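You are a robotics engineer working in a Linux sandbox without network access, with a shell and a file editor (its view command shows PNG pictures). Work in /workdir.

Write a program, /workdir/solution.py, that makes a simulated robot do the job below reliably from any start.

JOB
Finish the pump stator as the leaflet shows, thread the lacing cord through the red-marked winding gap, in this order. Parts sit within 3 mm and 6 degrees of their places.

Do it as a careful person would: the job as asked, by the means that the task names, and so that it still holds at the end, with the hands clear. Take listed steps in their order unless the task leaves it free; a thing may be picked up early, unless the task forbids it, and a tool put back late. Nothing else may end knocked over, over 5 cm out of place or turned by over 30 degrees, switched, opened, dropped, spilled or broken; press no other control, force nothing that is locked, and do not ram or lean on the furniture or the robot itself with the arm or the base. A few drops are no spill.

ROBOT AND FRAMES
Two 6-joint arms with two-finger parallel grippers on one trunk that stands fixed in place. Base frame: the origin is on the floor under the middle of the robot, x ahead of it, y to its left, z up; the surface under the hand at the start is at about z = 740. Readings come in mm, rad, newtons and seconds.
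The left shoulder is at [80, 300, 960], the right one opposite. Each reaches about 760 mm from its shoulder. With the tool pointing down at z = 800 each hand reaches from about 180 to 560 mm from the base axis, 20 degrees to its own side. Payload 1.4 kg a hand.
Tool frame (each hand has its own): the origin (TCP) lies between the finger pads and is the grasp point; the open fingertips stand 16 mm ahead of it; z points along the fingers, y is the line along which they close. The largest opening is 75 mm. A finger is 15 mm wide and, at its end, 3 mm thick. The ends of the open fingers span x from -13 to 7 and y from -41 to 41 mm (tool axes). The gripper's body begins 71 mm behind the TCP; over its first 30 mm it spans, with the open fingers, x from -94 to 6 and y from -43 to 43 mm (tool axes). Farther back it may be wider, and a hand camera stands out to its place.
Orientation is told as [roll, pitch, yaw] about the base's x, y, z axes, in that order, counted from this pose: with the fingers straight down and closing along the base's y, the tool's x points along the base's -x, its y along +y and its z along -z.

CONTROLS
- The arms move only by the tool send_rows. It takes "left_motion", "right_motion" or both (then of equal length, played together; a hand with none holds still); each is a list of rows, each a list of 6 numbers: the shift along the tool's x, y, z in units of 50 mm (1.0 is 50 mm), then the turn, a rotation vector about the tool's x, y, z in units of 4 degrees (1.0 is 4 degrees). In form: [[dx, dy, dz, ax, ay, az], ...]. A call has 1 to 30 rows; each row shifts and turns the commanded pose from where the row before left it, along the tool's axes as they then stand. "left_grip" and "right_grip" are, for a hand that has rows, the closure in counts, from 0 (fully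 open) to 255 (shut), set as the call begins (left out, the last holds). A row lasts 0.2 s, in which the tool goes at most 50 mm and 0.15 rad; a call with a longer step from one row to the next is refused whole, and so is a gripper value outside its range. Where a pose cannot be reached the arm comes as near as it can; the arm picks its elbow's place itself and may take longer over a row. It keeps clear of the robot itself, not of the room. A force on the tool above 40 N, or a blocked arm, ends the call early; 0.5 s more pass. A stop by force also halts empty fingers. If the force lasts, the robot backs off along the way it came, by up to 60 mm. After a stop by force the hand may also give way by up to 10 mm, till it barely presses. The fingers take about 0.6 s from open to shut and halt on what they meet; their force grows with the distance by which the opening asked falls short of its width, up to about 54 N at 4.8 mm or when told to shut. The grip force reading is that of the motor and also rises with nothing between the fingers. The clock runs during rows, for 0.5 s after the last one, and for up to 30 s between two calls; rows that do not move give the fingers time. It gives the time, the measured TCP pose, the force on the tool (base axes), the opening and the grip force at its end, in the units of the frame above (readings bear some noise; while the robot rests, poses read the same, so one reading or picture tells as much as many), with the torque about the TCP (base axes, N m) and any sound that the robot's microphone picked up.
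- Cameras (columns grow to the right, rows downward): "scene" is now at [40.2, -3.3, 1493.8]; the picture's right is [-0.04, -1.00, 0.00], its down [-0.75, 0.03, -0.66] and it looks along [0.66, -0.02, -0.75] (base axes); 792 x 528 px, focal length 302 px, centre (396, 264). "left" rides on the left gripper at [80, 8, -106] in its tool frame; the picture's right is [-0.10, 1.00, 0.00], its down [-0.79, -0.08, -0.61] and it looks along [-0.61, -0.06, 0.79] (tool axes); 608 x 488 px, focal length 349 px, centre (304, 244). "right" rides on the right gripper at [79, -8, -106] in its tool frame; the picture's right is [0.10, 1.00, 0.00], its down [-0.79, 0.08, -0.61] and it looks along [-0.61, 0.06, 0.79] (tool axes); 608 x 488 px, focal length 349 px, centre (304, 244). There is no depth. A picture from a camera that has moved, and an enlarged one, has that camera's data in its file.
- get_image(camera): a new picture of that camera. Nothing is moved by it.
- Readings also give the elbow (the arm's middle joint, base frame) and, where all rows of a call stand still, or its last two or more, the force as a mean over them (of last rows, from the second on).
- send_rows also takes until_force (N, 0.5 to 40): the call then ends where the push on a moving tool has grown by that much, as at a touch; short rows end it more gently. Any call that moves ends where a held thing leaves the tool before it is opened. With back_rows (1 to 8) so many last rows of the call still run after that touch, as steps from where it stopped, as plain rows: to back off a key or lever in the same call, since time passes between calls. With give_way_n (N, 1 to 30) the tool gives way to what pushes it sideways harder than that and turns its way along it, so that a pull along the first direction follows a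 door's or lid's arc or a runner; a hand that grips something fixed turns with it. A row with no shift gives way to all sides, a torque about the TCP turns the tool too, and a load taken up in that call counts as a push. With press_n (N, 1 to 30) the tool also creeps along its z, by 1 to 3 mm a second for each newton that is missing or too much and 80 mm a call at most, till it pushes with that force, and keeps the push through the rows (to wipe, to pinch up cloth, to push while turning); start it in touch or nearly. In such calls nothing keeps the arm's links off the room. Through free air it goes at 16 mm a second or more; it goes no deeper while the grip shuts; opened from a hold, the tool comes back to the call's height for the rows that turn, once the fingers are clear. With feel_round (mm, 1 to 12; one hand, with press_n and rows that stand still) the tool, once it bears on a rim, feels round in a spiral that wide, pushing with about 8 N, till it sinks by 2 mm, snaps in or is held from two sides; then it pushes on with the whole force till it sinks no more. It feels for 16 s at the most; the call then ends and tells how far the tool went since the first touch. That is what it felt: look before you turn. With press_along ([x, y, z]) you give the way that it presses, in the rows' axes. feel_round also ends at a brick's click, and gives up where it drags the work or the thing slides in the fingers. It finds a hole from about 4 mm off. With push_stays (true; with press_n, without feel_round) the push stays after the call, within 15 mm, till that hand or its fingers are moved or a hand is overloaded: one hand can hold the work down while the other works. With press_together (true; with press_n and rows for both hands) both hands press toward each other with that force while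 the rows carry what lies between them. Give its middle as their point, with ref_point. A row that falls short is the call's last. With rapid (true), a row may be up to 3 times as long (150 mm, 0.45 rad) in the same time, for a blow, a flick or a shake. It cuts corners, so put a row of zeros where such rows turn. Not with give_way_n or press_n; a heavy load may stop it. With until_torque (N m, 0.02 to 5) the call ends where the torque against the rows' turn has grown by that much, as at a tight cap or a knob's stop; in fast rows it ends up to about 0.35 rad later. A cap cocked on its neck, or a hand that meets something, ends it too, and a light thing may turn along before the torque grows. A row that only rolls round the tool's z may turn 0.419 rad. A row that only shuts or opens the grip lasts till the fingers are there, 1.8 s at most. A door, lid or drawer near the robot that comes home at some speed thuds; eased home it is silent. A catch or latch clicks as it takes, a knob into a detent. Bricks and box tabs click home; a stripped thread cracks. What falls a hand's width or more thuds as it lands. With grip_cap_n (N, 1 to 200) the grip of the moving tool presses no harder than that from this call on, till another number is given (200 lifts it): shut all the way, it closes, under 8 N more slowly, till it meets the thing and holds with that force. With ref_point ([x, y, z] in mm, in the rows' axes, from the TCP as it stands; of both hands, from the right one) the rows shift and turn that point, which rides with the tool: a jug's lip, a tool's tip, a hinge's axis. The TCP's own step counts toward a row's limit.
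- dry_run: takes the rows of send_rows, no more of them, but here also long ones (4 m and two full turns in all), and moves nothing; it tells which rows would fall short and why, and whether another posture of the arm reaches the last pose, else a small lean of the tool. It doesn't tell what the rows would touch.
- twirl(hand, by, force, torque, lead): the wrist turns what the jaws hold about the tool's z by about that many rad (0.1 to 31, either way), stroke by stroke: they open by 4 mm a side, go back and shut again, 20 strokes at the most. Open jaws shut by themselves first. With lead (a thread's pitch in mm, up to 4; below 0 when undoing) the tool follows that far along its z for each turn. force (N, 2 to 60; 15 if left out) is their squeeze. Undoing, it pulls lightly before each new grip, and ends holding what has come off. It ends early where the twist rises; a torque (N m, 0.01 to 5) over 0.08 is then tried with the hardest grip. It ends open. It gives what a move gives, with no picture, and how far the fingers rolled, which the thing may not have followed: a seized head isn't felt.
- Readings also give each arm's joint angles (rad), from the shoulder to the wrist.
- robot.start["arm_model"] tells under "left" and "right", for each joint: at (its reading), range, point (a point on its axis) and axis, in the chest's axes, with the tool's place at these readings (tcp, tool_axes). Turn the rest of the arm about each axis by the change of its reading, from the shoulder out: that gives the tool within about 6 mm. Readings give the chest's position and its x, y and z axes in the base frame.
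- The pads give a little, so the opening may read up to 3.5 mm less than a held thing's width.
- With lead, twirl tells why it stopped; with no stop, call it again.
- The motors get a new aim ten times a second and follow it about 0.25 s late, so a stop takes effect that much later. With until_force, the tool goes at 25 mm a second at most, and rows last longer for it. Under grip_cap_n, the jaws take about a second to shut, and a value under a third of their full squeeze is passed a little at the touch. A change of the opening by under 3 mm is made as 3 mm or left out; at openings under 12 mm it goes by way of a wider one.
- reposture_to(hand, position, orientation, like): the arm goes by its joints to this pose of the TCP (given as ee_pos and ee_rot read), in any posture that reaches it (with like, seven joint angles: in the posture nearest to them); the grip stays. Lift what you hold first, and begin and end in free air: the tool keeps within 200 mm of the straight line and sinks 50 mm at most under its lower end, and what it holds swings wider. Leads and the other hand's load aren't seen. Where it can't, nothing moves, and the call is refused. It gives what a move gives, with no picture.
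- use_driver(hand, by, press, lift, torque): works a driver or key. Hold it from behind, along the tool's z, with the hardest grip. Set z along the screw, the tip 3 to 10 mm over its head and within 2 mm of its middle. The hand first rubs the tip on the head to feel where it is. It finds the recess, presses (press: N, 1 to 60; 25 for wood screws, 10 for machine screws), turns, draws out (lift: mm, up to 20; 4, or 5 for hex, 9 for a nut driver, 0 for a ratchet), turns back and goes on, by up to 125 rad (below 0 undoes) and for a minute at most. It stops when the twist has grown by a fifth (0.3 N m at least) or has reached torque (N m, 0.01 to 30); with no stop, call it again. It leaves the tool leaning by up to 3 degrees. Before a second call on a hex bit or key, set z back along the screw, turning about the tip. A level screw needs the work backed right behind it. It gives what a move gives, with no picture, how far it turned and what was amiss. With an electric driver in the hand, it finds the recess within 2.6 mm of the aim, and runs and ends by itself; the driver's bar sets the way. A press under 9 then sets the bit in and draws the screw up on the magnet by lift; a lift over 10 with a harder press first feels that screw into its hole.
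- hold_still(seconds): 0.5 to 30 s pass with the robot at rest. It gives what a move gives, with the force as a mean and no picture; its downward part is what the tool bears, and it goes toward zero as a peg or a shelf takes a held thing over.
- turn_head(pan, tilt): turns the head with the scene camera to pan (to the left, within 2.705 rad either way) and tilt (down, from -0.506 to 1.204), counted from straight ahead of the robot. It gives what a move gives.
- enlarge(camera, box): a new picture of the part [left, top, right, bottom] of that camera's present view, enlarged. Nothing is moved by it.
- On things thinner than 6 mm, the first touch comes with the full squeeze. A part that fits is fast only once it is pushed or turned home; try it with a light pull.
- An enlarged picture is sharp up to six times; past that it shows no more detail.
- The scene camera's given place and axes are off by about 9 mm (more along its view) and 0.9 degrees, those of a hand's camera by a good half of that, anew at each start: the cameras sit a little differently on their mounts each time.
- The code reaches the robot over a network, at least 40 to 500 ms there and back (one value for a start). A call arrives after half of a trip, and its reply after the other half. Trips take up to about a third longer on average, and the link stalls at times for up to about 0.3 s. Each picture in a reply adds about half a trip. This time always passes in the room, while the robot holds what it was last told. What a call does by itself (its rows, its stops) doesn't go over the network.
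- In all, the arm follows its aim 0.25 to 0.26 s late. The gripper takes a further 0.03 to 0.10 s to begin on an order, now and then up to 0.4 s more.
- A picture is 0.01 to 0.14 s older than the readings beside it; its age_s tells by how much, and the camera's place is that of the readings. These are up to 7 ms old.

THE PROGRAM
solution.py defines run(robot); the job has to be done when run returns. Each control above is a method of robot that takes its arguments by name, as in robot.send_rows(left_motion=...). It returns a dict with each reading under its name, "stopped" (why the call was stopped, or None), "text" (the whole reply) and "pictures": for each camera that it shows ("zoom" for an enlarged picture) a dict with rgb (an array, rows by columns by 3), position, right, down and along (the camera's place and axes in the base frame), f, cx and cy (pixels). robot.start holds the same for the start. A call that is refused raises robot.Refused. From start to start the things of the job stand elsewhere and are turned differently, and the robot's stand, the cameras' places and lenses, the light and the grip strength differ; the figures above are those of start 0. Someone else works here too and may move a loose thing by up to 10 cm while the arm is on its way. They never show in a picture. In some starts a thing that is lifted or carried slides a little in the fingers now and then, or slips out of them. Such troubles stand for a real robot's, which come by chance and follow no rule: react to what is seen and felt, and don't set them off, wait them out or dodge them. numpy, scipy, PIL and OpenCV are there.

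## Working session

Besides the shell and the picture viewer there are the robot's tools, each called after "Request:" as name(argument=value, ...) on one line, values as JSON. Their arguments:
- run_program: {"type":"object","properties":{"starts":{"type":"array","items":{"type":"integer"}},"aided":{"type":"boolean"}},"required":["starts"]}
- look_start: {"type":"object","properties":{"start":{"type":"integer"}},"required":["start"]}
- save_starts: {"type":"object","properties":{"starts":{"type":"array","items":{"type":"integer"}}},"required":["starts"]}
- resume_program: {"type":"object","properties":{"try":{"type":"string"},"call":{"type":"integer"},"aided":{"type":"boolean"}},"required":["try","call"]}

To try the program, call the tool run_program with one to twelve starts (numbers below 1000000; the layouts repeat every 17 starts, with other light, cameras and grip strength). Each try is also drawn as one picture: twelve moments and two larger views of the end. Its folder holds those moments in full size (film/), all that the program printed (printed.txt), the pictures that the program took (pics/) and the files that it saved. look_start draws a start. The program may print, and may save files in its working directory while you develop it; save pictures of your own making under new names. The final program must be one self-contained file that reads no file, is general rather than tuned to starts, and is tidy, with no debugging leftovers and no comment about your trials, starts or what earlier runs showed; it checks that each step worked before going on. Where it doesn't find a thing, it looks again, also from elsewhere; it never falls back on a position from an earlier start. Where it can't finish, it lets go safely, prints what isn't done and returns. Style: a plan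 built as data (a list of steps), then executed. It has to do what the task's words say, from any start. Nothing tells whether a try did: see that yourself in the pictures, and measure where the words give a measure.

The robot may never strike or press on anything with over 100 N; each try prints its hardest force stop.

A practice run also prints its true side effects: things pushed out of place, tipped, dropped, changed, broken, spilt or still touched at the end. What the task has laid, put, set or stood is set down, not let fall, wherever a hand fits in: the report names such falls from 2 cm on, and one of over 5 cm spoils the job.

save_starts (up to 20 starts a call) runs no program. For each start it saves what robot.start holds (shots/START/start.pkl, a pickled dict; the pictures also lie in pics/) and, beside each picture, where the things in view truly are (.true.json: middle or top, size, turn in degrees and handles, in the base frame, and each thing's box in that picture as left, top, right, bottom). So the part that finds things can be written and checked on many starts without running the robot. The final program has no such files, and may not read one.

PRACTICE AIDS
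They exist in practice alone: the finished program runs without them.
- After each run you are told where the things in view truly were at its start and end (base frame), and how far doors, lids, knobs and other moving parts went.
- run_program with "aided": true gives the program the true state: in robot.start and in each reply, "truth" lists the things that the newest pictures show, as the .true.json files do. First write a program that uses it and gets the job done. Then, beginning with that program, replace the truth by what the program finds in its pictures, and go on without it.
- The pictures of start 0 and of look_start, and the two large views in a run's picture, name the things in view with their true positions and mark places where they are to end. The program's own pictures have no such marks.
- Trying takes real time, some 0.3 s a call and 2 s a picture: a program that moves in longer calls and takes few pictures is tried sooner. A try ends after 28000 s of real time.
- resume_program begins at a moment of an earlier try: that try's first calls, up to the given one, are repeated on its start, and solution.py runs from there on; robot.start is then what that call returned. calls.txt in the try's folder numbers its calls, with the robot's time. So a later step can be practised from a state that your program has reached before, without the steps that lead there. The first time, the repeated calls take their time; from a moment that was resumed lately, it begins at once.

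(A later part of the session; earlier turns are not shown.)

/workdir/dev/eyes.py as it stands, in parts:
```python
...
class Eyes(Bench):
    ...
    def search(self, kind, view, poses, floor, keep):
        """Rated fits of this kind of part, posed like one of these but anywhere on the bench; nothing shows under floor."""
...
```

```bash
cd /workdir/dev; cat eyes.py; sed -n 1,140p grips.py
```

```text
from bench import *

# ---------------------------------------------------------------- looking


class Eyes(Bench):
    AREA = np.array([(-85, -60, BENCH), (275, 500, 50)])

    def photo(self, arm, point, span):
        """A picture that covers span mm round the point, from an arm's camera or (None) the head's."""
        T, (f, size) = (arm.camera, arm.lens) if arm else (self.head, self.head_lens)
        local = apply(inv(T), point)
        half = size / 2 / np.clip(size[1] * local[2] / (span * f), 1, 6)
        middle = np.clip(size / 2 + f * local[:2] / max(local[2], 1), half, size - half)
        box = [float(value) for value in (*(middle - half), *(middle + half))]
        view = View(self.robot.enlarge(camera=arm.name if arm else "scene", box=box)["pictures"]["zoom"], T)
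        view.arm = arm
        return view

    def screen(self, view, target):
        """Tell the view what may stand in front of the target."""
        view.screens = [self.solid_for(view.arm, view.T, target)]
        return view

    def solid_for(self, watcher, camera, target, other=None):
        """What may hide the target from an arm's camera, with the other arm as it stands or in the posture given."""
        def solid(points):
            inside = np.zeros(len(points), bool)
            if target is not self.stator:
                near = (np.abs(points) < 96).all(1)
                inside[near] = self.stator.solid(points[near]) | (self.stator.lead_distance(points[near]) < 0.7)
            boxes = [(part.T, part.middle, part.half + 1.5) for part in self.parts if part is not target and not part.lost]
            for T, middle, half in boxes + [(HERE, *box) for box in self.boxes]:
                if np.linalg.norm(apply(T, middle) - points[0]) < 200:
                    inside |= (np.abs(apply(inv(T), points) - middle) < half).all(1)
            for arm in self.arms:
                if arm is watcher:
                    local = apply(arm.mount @ inv(camera), points)
                    near = (np.abs(local - (-40, 0, -35)) < (55, 65, 56)).all(1)
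                    inside[near] |= arm.gripper.distance(local[near], arm.opening) < 0.8
                else:
                    inside |= arm.distance(points, arm.joints if other is None else other, arm.opening) < 2.5
            return inside
        return solid

    def sight_stator(self, view, tries=1):
        """Set a hand camera's picture right by the stator in it, and learn from that. Gives the fit's covariance."""
        arm = view.arm
        doubt = np.diag(spread(1.5, 0.3) ** 2)
        if not arm.trimmed:
            doubt = 3 * doubt + 2 * self.calibration.doubt(arm, np.zeros(3))
        fit = locate(self.stator, [self.screen(view, self.stator)], HERE, doubt, tries)
        if fit.share < 0.42:
            other = locate(self.stator, [view], HERE, doubt + np.diag(spread(5, 0.6) ** 2), 12)
            log("  stator wide", fit.share, fit.count, "->", other.share, other.count, twist_to(HERE, other.T))
            fit = other if other.share > 0.52 and other.count > 80 else fit
        log("stator", arm.name, fit.share, fit.count, twist_to(HERE, fit.T), view=view, items=[(self.stator, fit.T)])
        if fit.count < 20 or fit.share < np.interp(fit.count, (20, 60, 120), (0.8, 0.5, 0.4)):
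            return None
        seen = inv(view.T) @ fit.T
        if not arm.trimmed and fit.count > 60:
            self.calibration.learn(arm, seen, fit.covariance)
        arm.trim(inv(arm.camera @ seen))
        view.T = arm.camera
        return fit.covariance

    def vantages(self, arm, point, elevations, distances, count=8000):
        """Camera poses and their joint angles, drawn at random, that show the point clear of the arm's own fingers."""
        def draw(*spans):
            return self.chance.uniform(*np.transpose(spans), (count, len(spans)))

        looks = Rotation.from_euler("ZYZ", draw((-180, 180), np.add(elevations, 90), (-180, 180)), degrees=True)
        cameras = np.tile(HERE, (count, 1, 1))
        cameras[:, :3, :3] = (looks * Rotation.from_euler("XY", draw((-22, -17), (-22, 22)), degrees=True)).as_matrix()
        cameras[:, :3, 3] = point - looks.apply(Z) * draw(distances)
        cameras = cameras[arm.spare(cameras @ inv(arm.mount)) > 12]
        return cameras, arm.joints_for(cameras @ inv(arm.mount))

    def shown(self, arm, camera, points, target, other=None):
        """The share of the points that this arm's camera would see from there."""
        local = apply(inv(camera), points)
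        framed = (np.abs(local[:, :2]) < local[:, 2:] * arm.lens[1] / arm.lens[0] / 2.2).all(1)
        return (framed & ~hidden(points, camera[:3, 3], self.solid_for(arm, camera, target, other))).mean()

    @staticmethod
    def nearness(arm):
        return lambda sights, postures: np.abs(postures - arm.joints).max(1)

    def vantage(self, arm, points, target, cost, elevations, distances, others=(), stay=False):
        """A cheap posture that shows the points and keeps clear of the other arm in these postures, from farther off if need be."""
        cameras, postures = self.vantages(arm, points.mean(0), elevations, distances)
        if stay and np.linalg.norm(points.mean(0) - arm.camera[:3, 3]) < distances[1] + 30:
            cameras, postures = np.r_[[arm.camera], cameras], np.r_[[arm.told + arm.offsets], postures]
        options = []
        for k in np.argsort(cost(unit(points.mean(0) - cameras[:, :3, 3]), postures))[:1500]:
            if all(self.elbow_room(arm, postures[k], other) > 35 for other in others) and self.clearance(arm, postures[k], 25) > 18:
                options.append((self.shown(arm, cameras[k], points, target, *others[:1]) - len(options) / 200, k))
                if options[-1][0] > 0.85 or len(options) > 40:
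                    break
        if not options and distances[1] < 350:
            return self.vantage(arm, points, target, cost, elevations, (distances[1], distances[1] + 150), others, stay)
        if not options:
            log("no vantage", arm.name)
            raise Unreachable(f"the {arm.name} camera has no place to look from")
        log("vantage", arm.name, max(options)[0], len(options), cameras[max(options)[1]][:3, 3] - points.mean(0))
        return postures[max(options)[1]]

    def find_mount(self, arm):
        """Find where the camera sits on its hand from the open fingers in its picture."""
        R = arm.mount[:3, :3]
        doubt = np.diag(spread(1, 0.5) ** 2)
        doubt[:3, :3] = R @ np.diag([5.0, 5.0, 9.0]) ** 2 @ R.T
        view = self.photo(arm, apply(arm.tool, (0, 0, -5)), 125)
        view.T = arm.mount
        fit = locate(Fingers(arm.opening), [view], HERE, doubt, 24, 5)
        log("mount", arm.name, fit.share, twist_to(HERE, fit.T), view=view, items=[(Fingers(arm.opening), fit.T)])
        if fit.share > 0.75:
            self.calibration.set_mount(arm, inv(fit.T) @ arm.mount, fit.covariance)
        return fit.share > 0.75

    def find_stator(self):
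        """Find the copper ring in the head's picture, then the whole stator in an enlarged one."""
        picture = self.robot.get_image(camera="scene")["pictures"]["scene"]
        view = View(picture)
        self.head, self.head_lens = view.told, (view.f, view.size)
        grid = np.stack(np.meshgrid(np.arange(300, 800, 4.0), np.arange(-450, 450, 4.0), 740 - BENCH + 25), -1)[:, :, 0]
        radius = 4 * np.hypot(*np.meshgrid(np.arange(-25, 26), np.arange(-25, 26)))
        ring, beside = np.abs(radius - 60) < 9, (radius < 35) | (np.abs(radius - 89) < 9)
        copper = sample(view.shades, view.project(grid)[0]) @ np.float32(COPPER)
        score = cv2.filter2D(copper, -1, ring / ring.sum() - beside / beside.sum())
        peaks = np.argwhere(score == cv2.dilate(score, np.ones((25, 25), np.uint8)))
        for peak in sorted(map(tuple, peaks), key=lambda peak: -score[peak])[:2]:
            view = self.photo(None, grid[peak], 240)
            for yaw in (0, 0, 7, -7, 15, -15):
                guess = shift(grid[peak] - Z * 25) @ turn(Z, yaw)
                fit = locate(self.stator, [view], guess, np.r_[9, 9, 9, np.radians([1, 1, 2])], 20)
                log("scene", fit.share, fit.count, fit.T[:3, 3], view=view, items=[(self.stator, fit.T)])
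                if fit.share > 0.55:
                    self.head = inv(fit.T) @ view.told
                    middle = view.at_height(view.project(fit.T[:3, 3])[0], 740 - BENCH)
                    self.calibration.move_base(inv(shift(middle) @ turn(Z, np.degrees(rotvec(fit.T[:3, :3])[2]) / 2)))
                    return True
        return False

    def calibrate(self, arm, sightings=4):
        """Look at the stator from several unlike postures to learn the arm's errors."""
        options = [joints for joints in self.vantages(arm, Z * 15, (38, 65), (210, 300))[1]
                   if arm.linkage.tool(joints)[2, 3] > 135][:60]
        visited, good = [], 0
        for _ in range(sightings + 4):
            usable = [joints for joints in options if self.clearance(arm, joints) > 25]
            if visited:
                joints = max(usable, key=lambda joints: min(np.linalg.norm(joints - old) for old in visited))
            else:
                joints = min(usable, key=lambda joints: np.abs(joints[4:]).sum())
            visited.append(joints)
            self.travel(arm, joints, 0)
            good += self.sight_stator(self.photo(arm, Z * 15, 190 if good else 260), 30 if good < 3 else 10) is not None
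            if good == sightings:
                return
        raise Trouble(f"the {arm.name} camera could not find the stator")

    def search(self, kind, view, poses, floor, keep):
        """Rated fits of this kind of part, posed like one of these but anywhere on the bench; nothing shows under floor."""
        shape, slopes, guesses = kind(HERE), slopes_of(view, kind.CUE), []
        view.screens = [lambda points: points[:, 2] < floor]
        for T, column in itertools.product(poses, np.linspace(0.1, 0.9, 5)):
            centre = apply(T, shape.middle)
            middle = view.at_height(view.size * (column, 0.5), centre[2])
            here = shift(middle - centre) @ T
            edges = moved(here, shape.edges(apply(inv(here), view.T[:3, 3])))
            edges = edges[(edges[:, 2] > floor - 0.5) & (edges[:, 9:] == kind.CUE).all(1)]
            guesses += [(score, middle + way, shift(way) @ here) for score, way in scan(view, slopes, edges, middle, 4)
                        if score > 0.2 and (np.abs(middle + way - self.AREA[0]) < self.AREA[1]).all()]
        centres = np.reshape([centre for _, centre, _ in guesses], (-1, 3))
        behind = hidden(centres, view.T[:3, 3], lambda points: (np.hypot(points[:, 0], points[:, 1]) < 80) & (points[:, 2] < 35))
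        rated = []
        for score, centre, T in sorted(itertools.compress(guesses, ~behind), key=lambda guess: -guess[0]):
            if len(rated) < keep and sum(np.linalg.norm(apply(fit.T, shape.middle) - centre) < 15 for _, fit in rated) < 4:
                fit = refine(shape, [view], T, np.r_[6, 6, 1.2, np.radians([1.5, 1.5, 5])], (5, 4, 3, 2))
                rated.append((score * fit.share, fit))
        return sorted(rated, key=lambda sighting: -sighting[0])

    def overviews(self, *rounds):
        """Pictures of places on the bench; each round of places is shown by the head's camera and then by the hands'."""
        for places in rounds:
            points = [np.r_[place, BENCH + 15] for place in places]
            for arm in self.arms:
                if not arm.held:
                    self.park(arm)
            yield from (self.photo(None, point, 240) for point in points)
            for point in points:
                arm = self.nearest(point)
                with contextlib.suppress(Unreachable):
                    self.travel(arm, self.vantage(arm, point[None], None, self.nearness(arm), (55, 85), (280, 360)))
                    yield self.photo(arm, point, 240)

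    def survey(self, wanted):
        """Find the parts that stand in their racks; wanted tells how many there are of each kind."""
        sightings, self.parts = {kind: [] for kind in wanted}, []
        places = [(x, y) for x in (-60, -230, 60) for y in (235, -230, -430, 430, 0)]
        for number, view in enumerate(self.overviews(places)):
            found, strictness = [], 1 if number < len(places) else 0.7
            for kind, count in wanted.items():
                sightings[kind] += self.search(kind, view, [shift(0, 0, BENCH + kind.FOOT)], BENCH + kind.RACK, 24)
                log(kind.NAME, [(round(m, 2), fit.T[:3, 3].round()) for m, fit in sorted(sightings[kind], key=lambda s: -s[0])][:8])
                count += len(found)
                for merit, fit in sorted(sightings[kind], key=lambda sighting: -sighting[0]):
                    place = fit.T[:2, 3]
                    free = all(np.hypot(*(place - part.T[:2, 3])) > 20 for part in found)
                    if free and len(found) < count and merit > kind.SURE * strictness:
                        found.append(kind(fit.T, racked=True))
            if len(found) == sum(wanted.values()):
                break
        else:
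            raise Trouble("not all parts are to be seen")
        self.parts = found
        self.racks = {family: [(np.r_[part.T[:2, 3], BENCH + part.RACK / 2], np.array([25, 28, part.RACK / 2]))
                               for part in found if isinstance(part, family)] for family in (Wedge, Separator, Sleeve)}
        first = max((middle * (1, 1, 0) for middle, _ in self.racks[Separator]), key=lambda place: place[1])
        self.racks[Separator] += [(first + middle + Z * BENCH, np.array(half)) for middle, half in Separator.RACK_END]

    def sightings(self, part):
        """Poses in which a part may be lying, each with the camera that saw it, searching outward from where it was."""
        place = part.centre[:2]
        grid = sorted(itertools.product((-240, -90, 60), range(-400, 401, 200)), key=lambda each: np.linalg.norm(each - place))
        poses = [shift(Z * (BENCH + 6)) @ turn(Z, yaw) @ part.lying(roll) for yaw in range(0, 180, 6) for roll in part.ROLLS]
        tried = [other.centre for other in self.standing([part])]
        for view in self.overviews([place], grid[:6], grid[6:]):
            fits = self.search(type(part), view, poses, BENCH, 16)
            log("lying", part.NAME, [(round(m, 2), round(f.merit, 2), apply(f.T, part.middle).round(), f.T[:3, 2].round(2)) for m, f in fits[:4]],
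                view=view, items=[(part, fit.T) for _, fit in fits[:1]])
            for rating, fit in fits:
                centre = apply(fit.T, part.middle)
                tethered = np.linalg.norm(centre - Stator.KNOT) < part.CORD + part.LENGTH
                if rating > 0.2 and tethered and all(np.linalg.norm(centre - other) > 22 for other in tried):
                    tried.append(centre)
                    yield fit.T, view.T
from eyes import *

# ---------------------------------------------------------------- choosing grips


def scarce(margin, ample, weight):
    """The cost of a margin that is less than ample."""
    return weight * max(1 / margin - 1 / ample, 0)


class Hold:
    """A way to hold a part: the tool's pose in the part's frame, the width between the pads, how much wider they come, their force."""

    def __init__(self, T, width, cost=0.0, gape=13.0, force=200):
        self.T, self.width, self.cost, self.gape, self.force = T, width, cost, gape, force

    @property
    def opening(self):
        return self.width + self.gape


def pinch(height, heading, tilt, bite):
    """The tool's pose with its fingertips bite mm beyond a part's middle line at this height."""
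    return shift(Z * height) @ tool_axes(heading, tilt) @ shift(Z * (bite - Gripper.TIP))


def sheet_pinch(side, along, tilt, dip=7.0):
    """Pads on a separator's faces, coming from one side, their lowest corner dip mm under its top edge."""
    slope = np.tan(np.radians(tilt))
    behind, ahead = min(17 - along, dip * slope), min(17 + along, dip / slope, 12 * np.cos(np.radians(tilt)))
    middle = along + (behind - ahead) / 2
    chord = shift(-X * Separator.RADIUS) @ station(side * np.degrees(middle / Separator.RADIUS), Separator.RADIUS)
    corner = shift(0, side * (along - middle), Separator.LENGTH - dip)
    return chord @ corner @ tool_axes(-90 * side, tilt) @ shift(-Gripper.FRONT, 0, -Gripper.TIP)


def rim_pinch(roll, along, tilt, heading):
    """A light hold on the curved rims of a lying separator, along which its bend keeps it stiff."""
    lying = Separator.lying(roll)
    floor = apply(lying, Separator(HERE).spots)[:, 2].min()
    tool = turn(Z, heading) @ shift(along, 0, floor + 0.4) @ tool_axes(0, tilt) @ shift(-Gripper.FRONT, 0, -Gripper.TIP)
    return Hold(inv(lying) @ tool, Separator.LENGTH, 30, force=3)


def level_pinch(kind, roll, along, tilt, dip, heading=0):
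    """A hold on the sides of a lying part, the pads' lowest corner ahead of its middle and under its top by these mm."""
    height, width = np.roll(kind.HALF, roll // 90)
    tool = shift(along, 0, height - dip) @ tool_axes(heading, tilt) @ shift(-Gripper.FRONT, 0, -Gripper.TIP)
    return Hold(inv(kind.lying(roll)) @ tool, 2 * width, 10 / dip + 15 / (kind.LENGTH / 2 - abs(along)))


@functools.lru_cache(None)
def holds_for(kind):
    if kind is Wedge:
        holds = [Hold(pinch(59, 0, tilt, 5), 9, abs(tilt - 53) / 4) for tilt in (20, 35, 44, 47, 50, 53, 56, 59, 62, 65, 80)]
        holds += [Hold(pinch(31, 0, tilt, 5), 9, 2) for tilt in (70, 90, 110)]
        holds += [Hold(pinch(height, 0, 90, 1.2), 9, 8) for height in (31, 50)]
    elif kind is Separator:
        holds = [Hold(sheet_pinch(side, along, tilt), 1, abs(tilt - 45) / 8 + abs(along) / 10)
                 for side in (-1, 1) for along in (-12, -4, 4, 11) for tilt in (26, 34, 42, 50, 58, 64, 70, 74, 78)]
        holds += [rim_pinch(roll, along, tilt, heading) for heading in (-90, 90)
                  for roll, along, tilt in ((0, 0, 0), (0, -4, 22), (0, -4, 42), (180, 6, 0), (180, -15, 22), (180, -15, 42))]
    elif kind is Bodkin:
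        holds = [level_pinch(kind, roll, along, tilt, dip) for roll, dips in ((0, (2.4, 3.5, 5)), (90, (3.2, 4.2)))
                 for dip in dips for tilt in (20, 26, 32, 38, 44, 50, 56) for along in (-22, -26)]
        holds += [level_pinch(kind, roll, along, tilt, dip, heading) for roll, dip in ((0, 2.4), (90, 4))
                  for along in (0, 16) for tilt in (0, 30) for heading in (0, 180)]
        holds += [Hold(hold.T, hold.width, hold.cost + 20, 6) for hold in holds[-16:]]
    else:
        holds = [Hold(pinch(41, 0, tilt, 5), 7.6, abs(tilt - 50) / 6) for tilt in range(35, 72, 5)]
        holds += [Hold(pinch(height, 0, 90, 3.5), 7.6, 8) for height in (8, 37)]
    return [Hold(S @ hold.T, hold.width, hold.cost, hold.gape, hold.force) for S in kind.symmetries() for hold in holds]


class Seat:
    """Where a part belongs. Lifts are counted from its pose T along out, the way by which it comes in.

    It enters at STROKE, aimed within PLAY; ENTRY deeper it is within ASTRAY of the middle, unless it has gone past.
    It is let go between LEAST and DROP, and the hand goes back by RETREAT. FORCE tells that it bears on something.
    ways are the poses, with their costs, in which it may be brought; rests are those in which it may then be found.
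    The other hand's camera helps once it has been tried ALONE times, or where its own doesn't show the part's ends.
    """

    ENTRY, ASTRAY, FORCE, RETREAT, LOOSE, ALONE = 8, 3.0, 3.5, 40, spread(0.8, 2), 0
    out, part, arm, watched, released = Z, None, None, False, np.inf

    def over(self, way, lift):
        return shift(self.out * lift) @ way

    def find(self, views):
        """The pose in which these pictures show its part at rest, no farther out than where it was let go, or None."""
        rests = [T for T in self.rests if self.offset(T)[0] < self.released + 4]
        likely = sorted(rests, key=lambda T: -refine(self.part, views, T, self.LOOSE, (8, 4)).merit)[:8]
        fit = max((refine(self.part, views, T, self.LOOSE, (8, 5, 3, 2)) for T in likely), key=lambda fit: fit.merit)
        log("SEATED", fit.share, fit.count, twist_to(HERE, inv(self.T) @ fit.T))
        return fit.T if fit.share > 0.45 and fit.count >= 20 else None

    def remedy(self, part):
        """The way, the points and the goal of the push that sets the part right, if it needs one."""
        if self.offset(part.T)[0] > 2.8:
            return -Z, apply(part.T, level_ring(np.multiply(part.HALF, 0.7), part.LENGTH)), self.T
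        return None

    def offset(self, T):
        """The lift of this pose, and how far its middle line misses the mouth's middle."""
        lift = (T[:3, 3] - self.T[:3, 3]) @ self.out
        miss = apply(T, Z * max(self.STROKE - lift, 0)) - self.T[:3, 3]
        return lift, miss - miss @ self.out * self.out


class Slot(Seat):
    kind, STROKE, LEAST, DROP, PLAY = Wedge, Wedge.LENGTH - Stator.WEDGE_REST, 27, 36, 1.0
    ASTRAY, ALONE = 4.5, 0

    def __init__(self, angle):
        self.name, self.T = f"slot wedge at {angle:g} degrees", station(angle, Stator.SLOT, -self.STROKE)
        self.ways = [(self.T, 0)]

    def find(self, views):
        """Seen across the bore, a wedge is an even dark red in front of the striped copper; find where that ends."""
        lifts = np.arange(-6, 45, 0.5)
        face = apply(self.T, [[(-Wedge.HALF[0], y, Wedge.LENGTH + lift) for y in np.linspace(-2.6, 2.6, 13)] for lift in lifts])
        tops = []
        for view in views:
            if unit(self.T[:3, 3] + Z * self.STROKE - view.T[:3, 3]) @ self.T[:3, 0] > 0.6 and view.shows(face[:16, 6]).all():
                colour = np.log(sample(view.plain, view.project(face)[0]) + 6)
                even = (colour.mean(2).std(1) < 0.2) & ((colour[..., 0] - colour[..., 1]).mean(1) > 0.7)
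                tops.append(lifts[np.argmin(even)])
        tops = [top for top in tops if top > -4]
        log("SEATED", tops)
        return self.over(self.T, max(min(tops) - 2, 0)) if tops else None


class Pocket(Seat):
    kind, STROKE, LEAST, DROP, PLAY = Separator, Stator.RING[3] - Stator.GROOVE_FLOOR, 0, 9, 1.0

    def __init__(self, angle):
        self.name, self.T = f"phase separator at {angle:g} degrees", station(angle, Stator.GROOVE, Stator.GROOVE_FLOOR)
        self.ways = [(self.T @ turn(Y, lean), lean / 2) for lean in range(0, 25, 4)]
        self.rests = [self.T @ shift(X * foot * Stator.GROOVE_PLAY) @ turn(Y, lean)
```

```bash
cd /workdir/dev; cat drive.py | head -150; cat wstat.py; grep -n "MEAS\|watched\|stator\|ENTRY\|RELEASE\| AT" ../runs/070_start373/log.txt | tail -60 | cut -c1-200
```

```text
"""development driver: runs job.plan with logging, checkpoints, step choice and resuming (see drive.json)"""
import devlog,traceback,os,json,builtins,resource
builtins.traceback=traceback
from job import *
def run(robot):
    start=os.getcwd().split('start')[-1].split('_')[0]
    conf=json.load(open('/workdir/dev/drive.json')); conf={**conf.get('all',{}),**conf.get(start,{})}
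    robot=devlog.Spy(robot); devlog.STATE['limit']=conf.get('limit',7000); devlog.STATE['held']=conf.get('held'); devlog.STATE['light']=conf.get('light')
    try:
        if 'resume' in conf:
            job=devlog.restore(robot,*conf['resume'],Job)
        else:
            job=Job(robot); job.steps=plan(job); job.index=0
        if 'before' in conf: exec(conf['before'])
        while job.index<len(job.steps):
            step=job.steps[job.index]
            if job.index not in conf.get('skip',[]) and job.index<conf.get('stop',99):
                log('=====',job.index,step.name,'cpu',round(__import__('time').process_time()),'MB',resource.getrusage(resource.RUSAGE_SELF).ru_maxrss//1024)
                checkpoint(job,f'step {job.index}')
                if str(job.index) in conf.get('at',{}): exec(conf['at'][str(job.index)],{**globals(),'job':job,'step':step})
                trouble=job.attempt(step)
                if trouble:
                    log('GAVE UP',step.name,trouble); print('gave up',step.name,trouble)
                    job.give_up(trouble)
                    if job.index<5 or job.index>16 or conf.get('halt'): break
            job.index+=1
        if 'after' in conf: exec(conf['after'])
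        log('end',view=job.photo(None,np.array([-40,0,-20.]),260)); log_truth('ALL')
    except Exception:
        log(traceback.format_exc()); print('exception')
"""wstat.py RUNNO...: wedge attempts, watched or not"""
import glob,re,sys,numpy as np,collections
C=collections.Counter(); M=collections.defaultdict(list)
for n in sys.argv[1:]:
  for f in sorted(glob.glob(f'/workdir/runs/{n}_*/log.txt')):
    step=-1; w=False; good=False
    for l in open(f):
        m=re.search(r'===== (\d+)',l)
        if m: step=int(m[1]); w=False; k=0
        if not 5<=step<=10: continue
        m=re.search(r' watched (\S+) (\d+)',l)
        if m: w=True; good=float(m[1])>0.6 and int(m[2])>=20; M['share'].append(float(m[1]))
        if ' held ' in l: good=False
        if ' AT ' in l: seen=good
        m=re.search(r'(ENTRY|RELEASE) (\w+) \(?\(?(\S+?)\)?,? \(?\[(.*?)\]',l)
        if m:
            v=np.array(m[4].replace(',',' ').split(),float)
            C[m[1],'watched' if w else 'alone','seenAT' if seen else '','seen' if good else '',m[2]]+=1
            M[m[1],w,m[2]].append(np.linalg.norm(v))
for k in sorted(C): print(k,C[k])
for k in M: print(k,len(M[k]),np.percentile(M[k],[0,5,50,90,97,100]).round(2))
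594:  604 c297 t461 watched 0.46 11 [ 7.52 -6.54  0.27 -2.58 -3.38 -0.16] [ov204]
595:  604 c297 t461 MEAS both lift -18.86 err [ 0.98 -0.8  -0.86] 
596:  604 c297 t461 RELEASE True ((34.13818422705603), ([ 0.5 , -0.64,  0.  ])) 
598:  607 c300 t466 stator left 0.61 145 [ 0.66 -0.42  0.27 -0.04 -0.08 -0.01] [ov205]
599:  608 c301 t466 stator right 0.71 147 [ 0.02  0.04  0.01 -0.03  0.02 -0.  ] [ov206]
630:  648 c316 t505 stator right 0.69 414 [-1.7   0.44  0.24  0.2   0.21  0.19] [ov213]
631:  651 c317 t505 stator left 0.72 84 [ 0.94 -1.24 -0.86 -0.11  0.   -0.  ] [ov214]
632:  653 c318 t505 stator right 0.69 394 [ 0.03 -0.02 -0.01 -0.    0.02  0.05] [ov215]
634:  653 c318 t505 MEAS own lift 42.92 err [ 1.29 -0.22 -0.08] 
636:  655 c318 t505 watched 0.65 60 [-0.9   1.08  0.21 -0.48 -0.29  0.84] [ov217]
637:  655 c318 t505 MEAS both lift 43.13 err [-0.41 -0.36  0.13] 
644:  663 c324 t515 stator left 0.56 139 [-0.65 -0.63  0.54  0.03 -0.14 -0.01] [ov218]
645:  664 c325 t515 stator right 0.59 154 [-0.2  -0.17  0.11  0.07 -0.12 -0.09] [ov219]
648:  664 c325 t515 MEAS own lift 10.66 err [ 1.22 -0.48 -0.34] 
650:  665 c325 t515 watched 0.67 40 [-1.6   2.71  0.61 -1.88 -1.19  0.46] [ov221]
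651:  665 c325 t515 MEAS both lift 11.27 err [-3.12 -0.27  0.26] 
655:  670 c328 t520 stator left 0.54 167 [-0.44  1.17  0.31 -0.   -0.08  0.09] [ov222]
656:  672 c329 t520 stator right 0.60 145 [ 0.06  0.04 -0.05  0.04 -0.01 -0.07] [ov223]
658:  672 c329 t520 MEAS own lift 3.13 err [1.09 0.19 0.12] 
659:  672 c329 t520 watched 0.50 21 [-0.93  1.68  0.59 -2.83 -1.8  -0.03] [ov225]
660:  672 c329 t520 MEAS both lift 3.13 err [1.09 0.19 0.12] 
661:  672 c329 t520 AT 3.13 [ 0.48 -2.36  0.  ] 
662:  675 c331 t522 stator left 0.55 166 [ 0.35  1.35  0.25 -0.02 -0.05  0.08] [ov226]
663:  677 c332 t522 stator right 0.58 137 [-0.12 -0.09  0.09 -0.01 -0.    0.01] [ov227]
665:  677 c332 t522 MEAS own lift 2.95 err [ 0.99  0.06 -0.06] 
666:  677 c332 t522 watched 0.48 20 [-0.98  1.78  0.57 -2.38 -1.61  0.21] [ov229]
667:  677 c332 t522 MEAS both lift 2.95 err [ 0.99  0.06 -0.06] 
668:  677 c332 t522 AT 2.95 [ 0.37 -2.35  0.  ] 
669:  680 c334 t525 stator left 0.56 176 [ 0.11  0.68  0.02 -0.05 -0.08  0.11] [ov230]
670:  681 c335 t525 stator right 0.59 138 [-0.19 -0.2   0.18 -0.05 -0.06  0.04] [ov231]
672:  681 c335 t525 MEAS own lift 2.54 err [ 0.98  0.02 -0.48] 
673:  682 c335 t525 watched 0.53 23 [-1.2   2.09  0.49 -2.11 -1.53  0.14] [ov233]
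674:  682 c335 t525 MEAS both lift 2.54 err [ 0.98  0.02 -0.48] 
675:  682 c335 t525 AT 2.54 [-0.91 -2.27  0.  ] 
676:  685 c337 t528 stator left 0.56 172 [-0.    0.03 -0.05 -0.03 -0.03  0.13] [ov234]
677:  686 c338 t528 stator right 0.57 137 [ 0.25  0.24 -0.19  0.02  0.04 -0.08] [ov235]
679:  686 c338 t528 MEAS own lift 4.48 err [ 1.09  0.12 -0.54] 
680:  686 c338 t528 watched 0.52 25 [-0.34  0.57  0.2  -0.61 -0.39 -0.04] [ov237]
681:  686 c338 t528 MEAS both lift 4.48 err [ 1.09  0.12 -0.54] 
682:  686 c338 t528 AT 4.48 [-0.78  0.75  0.  ] 
683:  689 c340 t531 stator left 0.57 162 [ 0.04 -0.33 -0.07 -0.02 -0.03  0.02] [ov238]
684:  691 c341 t531 stator right 0.56 144 [ 0.08  0.11 -0.08  0.    0.04 -0.03] [ov239]
686:  691 c341 t531 MEAS own lift 6.10 err [1.43 0.25 0.08] 
687:  691 c341 t531 watched 0.48 25 [-0.92  1.52  0.44 -3.11 -1.83  0.44] [ov241]
688:  691 c341 t531 MEAS both lift 6.10 err [1.43 0.25 0.08] 
689:  691 c341 t531 AT 6.10 [0.5  0.54 0.  ] 
699:  701 c349 t540 stator left 0.55 81 [-0.78  0.97  0.04 -0.02 -0.05  0.09] [ov242]
700:  702 c350 t540 stator right 0.56 116 [-0.24 -0.23  0.2  -0.04 -0.05  0.05] [ov243]
702:  702 c350 t540 MEAS own lift -7.76 err [ 2.08 -0.38 -0.76] 
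703:  702 c350 t540 watched 0.47 8 [ 2.51 -4.73  0.09 -1.82 -0.76  0.03] [ov245]
704:  702 c350 t540 MEAS both lift -7.76 err [ 2.08 -0.38 -0.76] 
705:  702 c350 t540 ENTRY True -7.76 [ 1.23 -1.97  0.  ] 
711:  707 c354 t545 stator left 0.63 22 [-0.68  1.22 -0.   -0.03 -0.   -0.07] [ov246]
712:  708 c355 t545 stator right 0.52 108 [-0.13 -0.1   0.12 -0.04 -0.04  0.01] [ov247]
715:  709 c355 t545 MEAS own lift -19.54 err [ 1.32 -0.05 -0.54] 
716:  709 c355 t545 watched 0.86 6 [-2.54  4.11 -0.09  1.65  0.81 -0.06] [ov249]
717:  709 c355 t545 MEAS both lift -19.54 err [ 1.32 -0.05 -0.54] 
718:  709 c355 t545 RELEASE True ((33.462558692426896), ([ 1.04, -1.16,  0.  ])) 
720:  712 c358 t551 stator left 0.48 128 [ 0.32  0.13  0.63 -0.04  0.    0.05] [ov250]
721:  713 c359 t551 stator right 0.54 137 [ 0.11  0.03 -0.06  0.04  0.09 -0.06] [ov251]
```

```bash
cd /workdir/dev; cat > mstat.py <<'EOF'
"""mstat.py RUNNO: error of the measured wedge place, own camera and both"""
import glob,re,sys,numpy as np,collections
rows=[]
for n in sys.argv[1:]:
  for f in sorted(glob.glob(f'/workdir/runs/{n}_*/log.txt')):
    step=-1; st=[]; own=None; w=None
    for l in open(f):
        m=re.search(r'===== (\d+) (.*?) cpu',l)
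        if m: step=int(m[1]); name=m[2]
        if not 5<=step<=10: continue
        m=re.search(r' stator (left|right) (\S+) (\d+).*\[ov(\d+)\]',l)
        if m: st.append((m[1],float(m[2]),int(m[3]),int(m[4])))
        m=re.search(r' watched (\S+) (\d+).*\[ov(\d+)\]',l)
        if m: w=(float(m[1]),int(m[2]),int(m[3]))
        m=re.search(r'MEAS (own|both) lift (\S+) err \[(.*?)\]',l)
        if m:
            v=np.array(m[3].split(),float)
            if m[1]=='own': own=v; w=None; sts=st[-2:]; rows.append(dict(run=f.split('/')[-2],step=step,name=name,lift=float(m[2]),own=v,both=None,st=sts,w=None)); st=[]
            else: rows[-1]['both']=v; rows[-1]['w']=w
import pickle; pickle.dump(rows,open('/tmp/rows.pkl','wb'))
R=[r for r in rows if 0<r['lift']<16]
print(len(R),sum(r['both'] is not None for r in R))
P=[50,80,90,97,100]
print('own  rad',np.percentile([abs(r['own'][0]) for r in R],P).round(2),'mean',np.mean([r['own'][0] for r in R]).round(2),' tan',np.percentile([abs(r['own'][1]) for r in R],P).round(2))
A=[r for r in R if r['w'] and r['w'][0]>0.6 and r['w'][1]>=20]
print('accepted',len(A))
print(' own rad',np.percentile([abs(r['own'][0]) for r in A],P).round(2),' tan',np.percentile([abs(r['own'][1]) for r in A],P).round(2))
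print(' both rad',np.percentile([abs(r['both'][0]) for r in A],P).round(2),'mean',np.mean([r['both'][0] for r in A]).round(2),' tan',np.percentile([abs(r['both'][1]) for r in A],P).round(2))
for lo,hi in ((.6,.7),(.7,.8),(.8,.9),(.9,1.01)):
    B=[r for r in A if lo<r['w'][0]<=hi]
    if B: print(lo,len(B),np.percentile([abs(r['both'][0]) for r in B],P).round(2))
print('worst')
for r in sorted(R,key=lambda r:-max(abs(r['own'][0]),abs(r['both'][0]) if r['both'] is not None else 0))[:25]:
    print(r['run'],r['step'],r['name'][14:],r['lift'],r['own'],r['both'],r['st'],r['w'])
EOF
./py mstat.py 070
```

```text
213 213
own  rad [1.22 2.06 2.94 4.01 4.43] mean 1.26  tan [0.27 0.54 0.83 1.01 1.2 ]
accepted 139
 own rad [1.05 1.76 2.65 3.46 4.43]  tan [0.26 0.47 0.62 0.93 1.19]
 both rad [0.38 1.11 2.22 2.96 3.21] mean 0.46  tan [0.31 0.53 0.65 0.86 1.1 ]
0.6 95 [0.38 0.82 2.11 3.06 3.21]
0.7 29 [0.41 1.36 2.09 2.63 2.87]
0.8 10 [0.26 1.89 1.92 1.97 1.99]
0.9 5 [1.9  2.41 2.42 2.44 2.44]
worst
070_start373 9 -33.75 degrees 10.05 [ 4.43 -0.26 -1.95] [ 0.79  0.51 -0.62] [('left', 0.55, 123, 173), ('right', 0.79, 117, 174)] (0.69, 68, 176)
070_start194 10 -56.25 degrees 12.48 [ 4.32 -1.09 -2.52] [ 4.32 -1.09 -2.52] [('left', 0.47, 82, 169), ('right', 0.63, 135, 170)] (0.31, 17, 172)
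070_start340 10 -56.25 degrees 9.24 [-4.19  0.06  0.19] [ 0.1  -0.46 -1.31] [('left', 0.61, 169, 258), ('right', 0.75, 203, 259)] (0.66, 65, 261)
070_start173 8 -11.25 degrees 2.48 [ 4.14 -0.25 -1.52] [ 0.69  0.3  -0.57] [('left', 0.68, 97, 150), ('right', 0.67, 201, 151)] (0.68, 59, 153)
070_start194 10 -56.25 degrees 4.16 [ 4.14 -1.02 -2.84] [ 4.14 -1.02 -2.84] [('left', 0.43, 103, 173), ('right', 0.66, 128, 174)] (0.38, 15, 176)
070_start173 8 -11.25 degrees 6.98 [ 4.12 -0.45 -1.02] [ 4.12 -0.45 -1.02] [('left', 0.64, 123, 146), ('right', 0.69, 205, 147)] (0.49, 43, 149)
070_start340 9 -33.75 degrees 12.08 [ 4.01 -0.45 -1.93] [ 4.01 -0.45 -1.93] [('left', 0.51, 95, 187), ('right', 0.57, 145, 188)] (0.36, 18, 190)
070_start342 9 -33.75 degrees 10.98 [ 4.   -0.95 -1.04] [ 1.59 -0.69 -0.52] [('left', 0.62, 110, 141), ('right', 0.49, 99, 142)] (0.68, 49, 144)
070_start173 10 -56.25 degrees 3.64 [ 3.55 -0.12 -1.36] [ 3.55 -0.12 -1.36] [('left', 0.48, 81, 228), ('right', 0.71, 174, 229)] (0.53, 28, 231)
070_start173 10 -56.25 degrees 4.69 [ 3.51 -0.08 -1.31] [ 3.51 -0.08 -1.31] [('left', 0.48, 90, 216), ('right', 0.71, 173, 217)] (0.53, 29, 219)
070_start340 9 -33.75 degrees 5.55 [ 3.47 -0.26 -1.45] [-0.41 -0.25 -0.4 ] [('left', 0.43, 107, 191), ('right', 0.57, 138, 192)] (0.72, 41, 194)
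070_start342 10 -56.25 degrees 3.43 [ 3.38 -0.66 -0.57] [ 3.07 -0.65 -0.65] [('left', 0.46, 139, 174), ('right', 0.79, 157, 175)] (0.65, 39, 177)
070_start342 10 -56.25 degrees 10.05 [ 3.37 -1.19 -0.96] [ 2.39 -1.1  -0.88] [('left', 0.47, 115, 170), ('right', 0.78, 155, 171)] (0.67, 44, 173)
070_start173 8 -11.25 degrees 3.32 [ 3.3  -0.31 -0.68] [ 3.3  -0.31 -0.68] [('left', 0.69, 100, 138), ('right', 0.68, 202, 139)] (0.56, 49, 141)
070_start218 10 -56.25 degrees 6.48 [ 3.3  -0.38 -0.52] [ 3.3  -0.38 -0.52] [('left', 0.46, 128, 209), ('right', 0.69, 159, 210)] (0.53, 46, 212)
070_start201 5 56.25 degrees 12.21 [ 1.59  0.5  -0.8 ] [ 3.21  0.77 -1.04] [('right', 0.68, 258, 50), ('left', 0.72, 300, 51)] (0.68, 46, 53)
070_start218 10 -56.25 degrees 6.38 [ 3.2  -1.   -0.63] [ 3.2  -1.   -0.63] [('left', 0.49, 133, 201), ('right', 0.72, 167, 202)] (0.58, 47, 204)
070_start228 9 -33.75 degrees 11.73 [ 3.15 -0.17 -1.28] [ 3.15 -0.17 -1.28] [('left', 0.62, 119, 157), ('right', 0.7, 136, 158)] (0.58, 57, 160)
070_start373 10 -56.25 degrees 10.66 [ 1.22 -0.48 -0.34] [-3.12 -0.27  0.26] [('left', 0.56, 139, 218), ('right', 0.59, 154, 219)] (0.67, 40, 221)
070_start218 9 -33.75 degrees 9.34 [ 3.11 -0.45 -0.67] [ 0.25 -0.04  0.02] [('left', 0.64, 132, 164), ('right', 0.57, 126, 165)] (0.63, 43, 167)
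070_start218 10 -56.25 degrees 6.35 [ 3.11 -0.77 -0.65] [ 3.11 -0.77 -0.65] [('left', 0.5, 135, 205), ('right', 0.72, 166, 206)] (0.55, 46, 208)
070_start350 10 -56.25 degrees 12.22 [ 3.08 -0.93 -1.78] [ 0.05 -0.71 -1.2 ] [('left', 0.44, 117, 170), ('right', 0.61, 163, 171)] (0.63, 57, 173)
070_start201 5 56.25 degrees 12.18 [ 1.59  0.54 -0.83] [ 3.06  0.83 -1.13] [('right', 0.69, 258, 54), ('left', 0.65, 215, 55)] (0.65, 45, 57)
070_start218 10 -56.25 degrees 9.64 [ 3.02 -0.61 -1.37] [ 3.02 -0.61 -1.37] [('left', 0.49, 125, 193), ('right', 0.69, 165, 194)] (0.47, 44, 196)
070_start346 10 -56.25 degrees 2.49 [ 1.44  0.28 -0.52] [ 2.97  0.08 -0.94] [('left', 0.61, 180, 215), ('right', 0.7, 174, 216)] (0.69, 42, 218)
```

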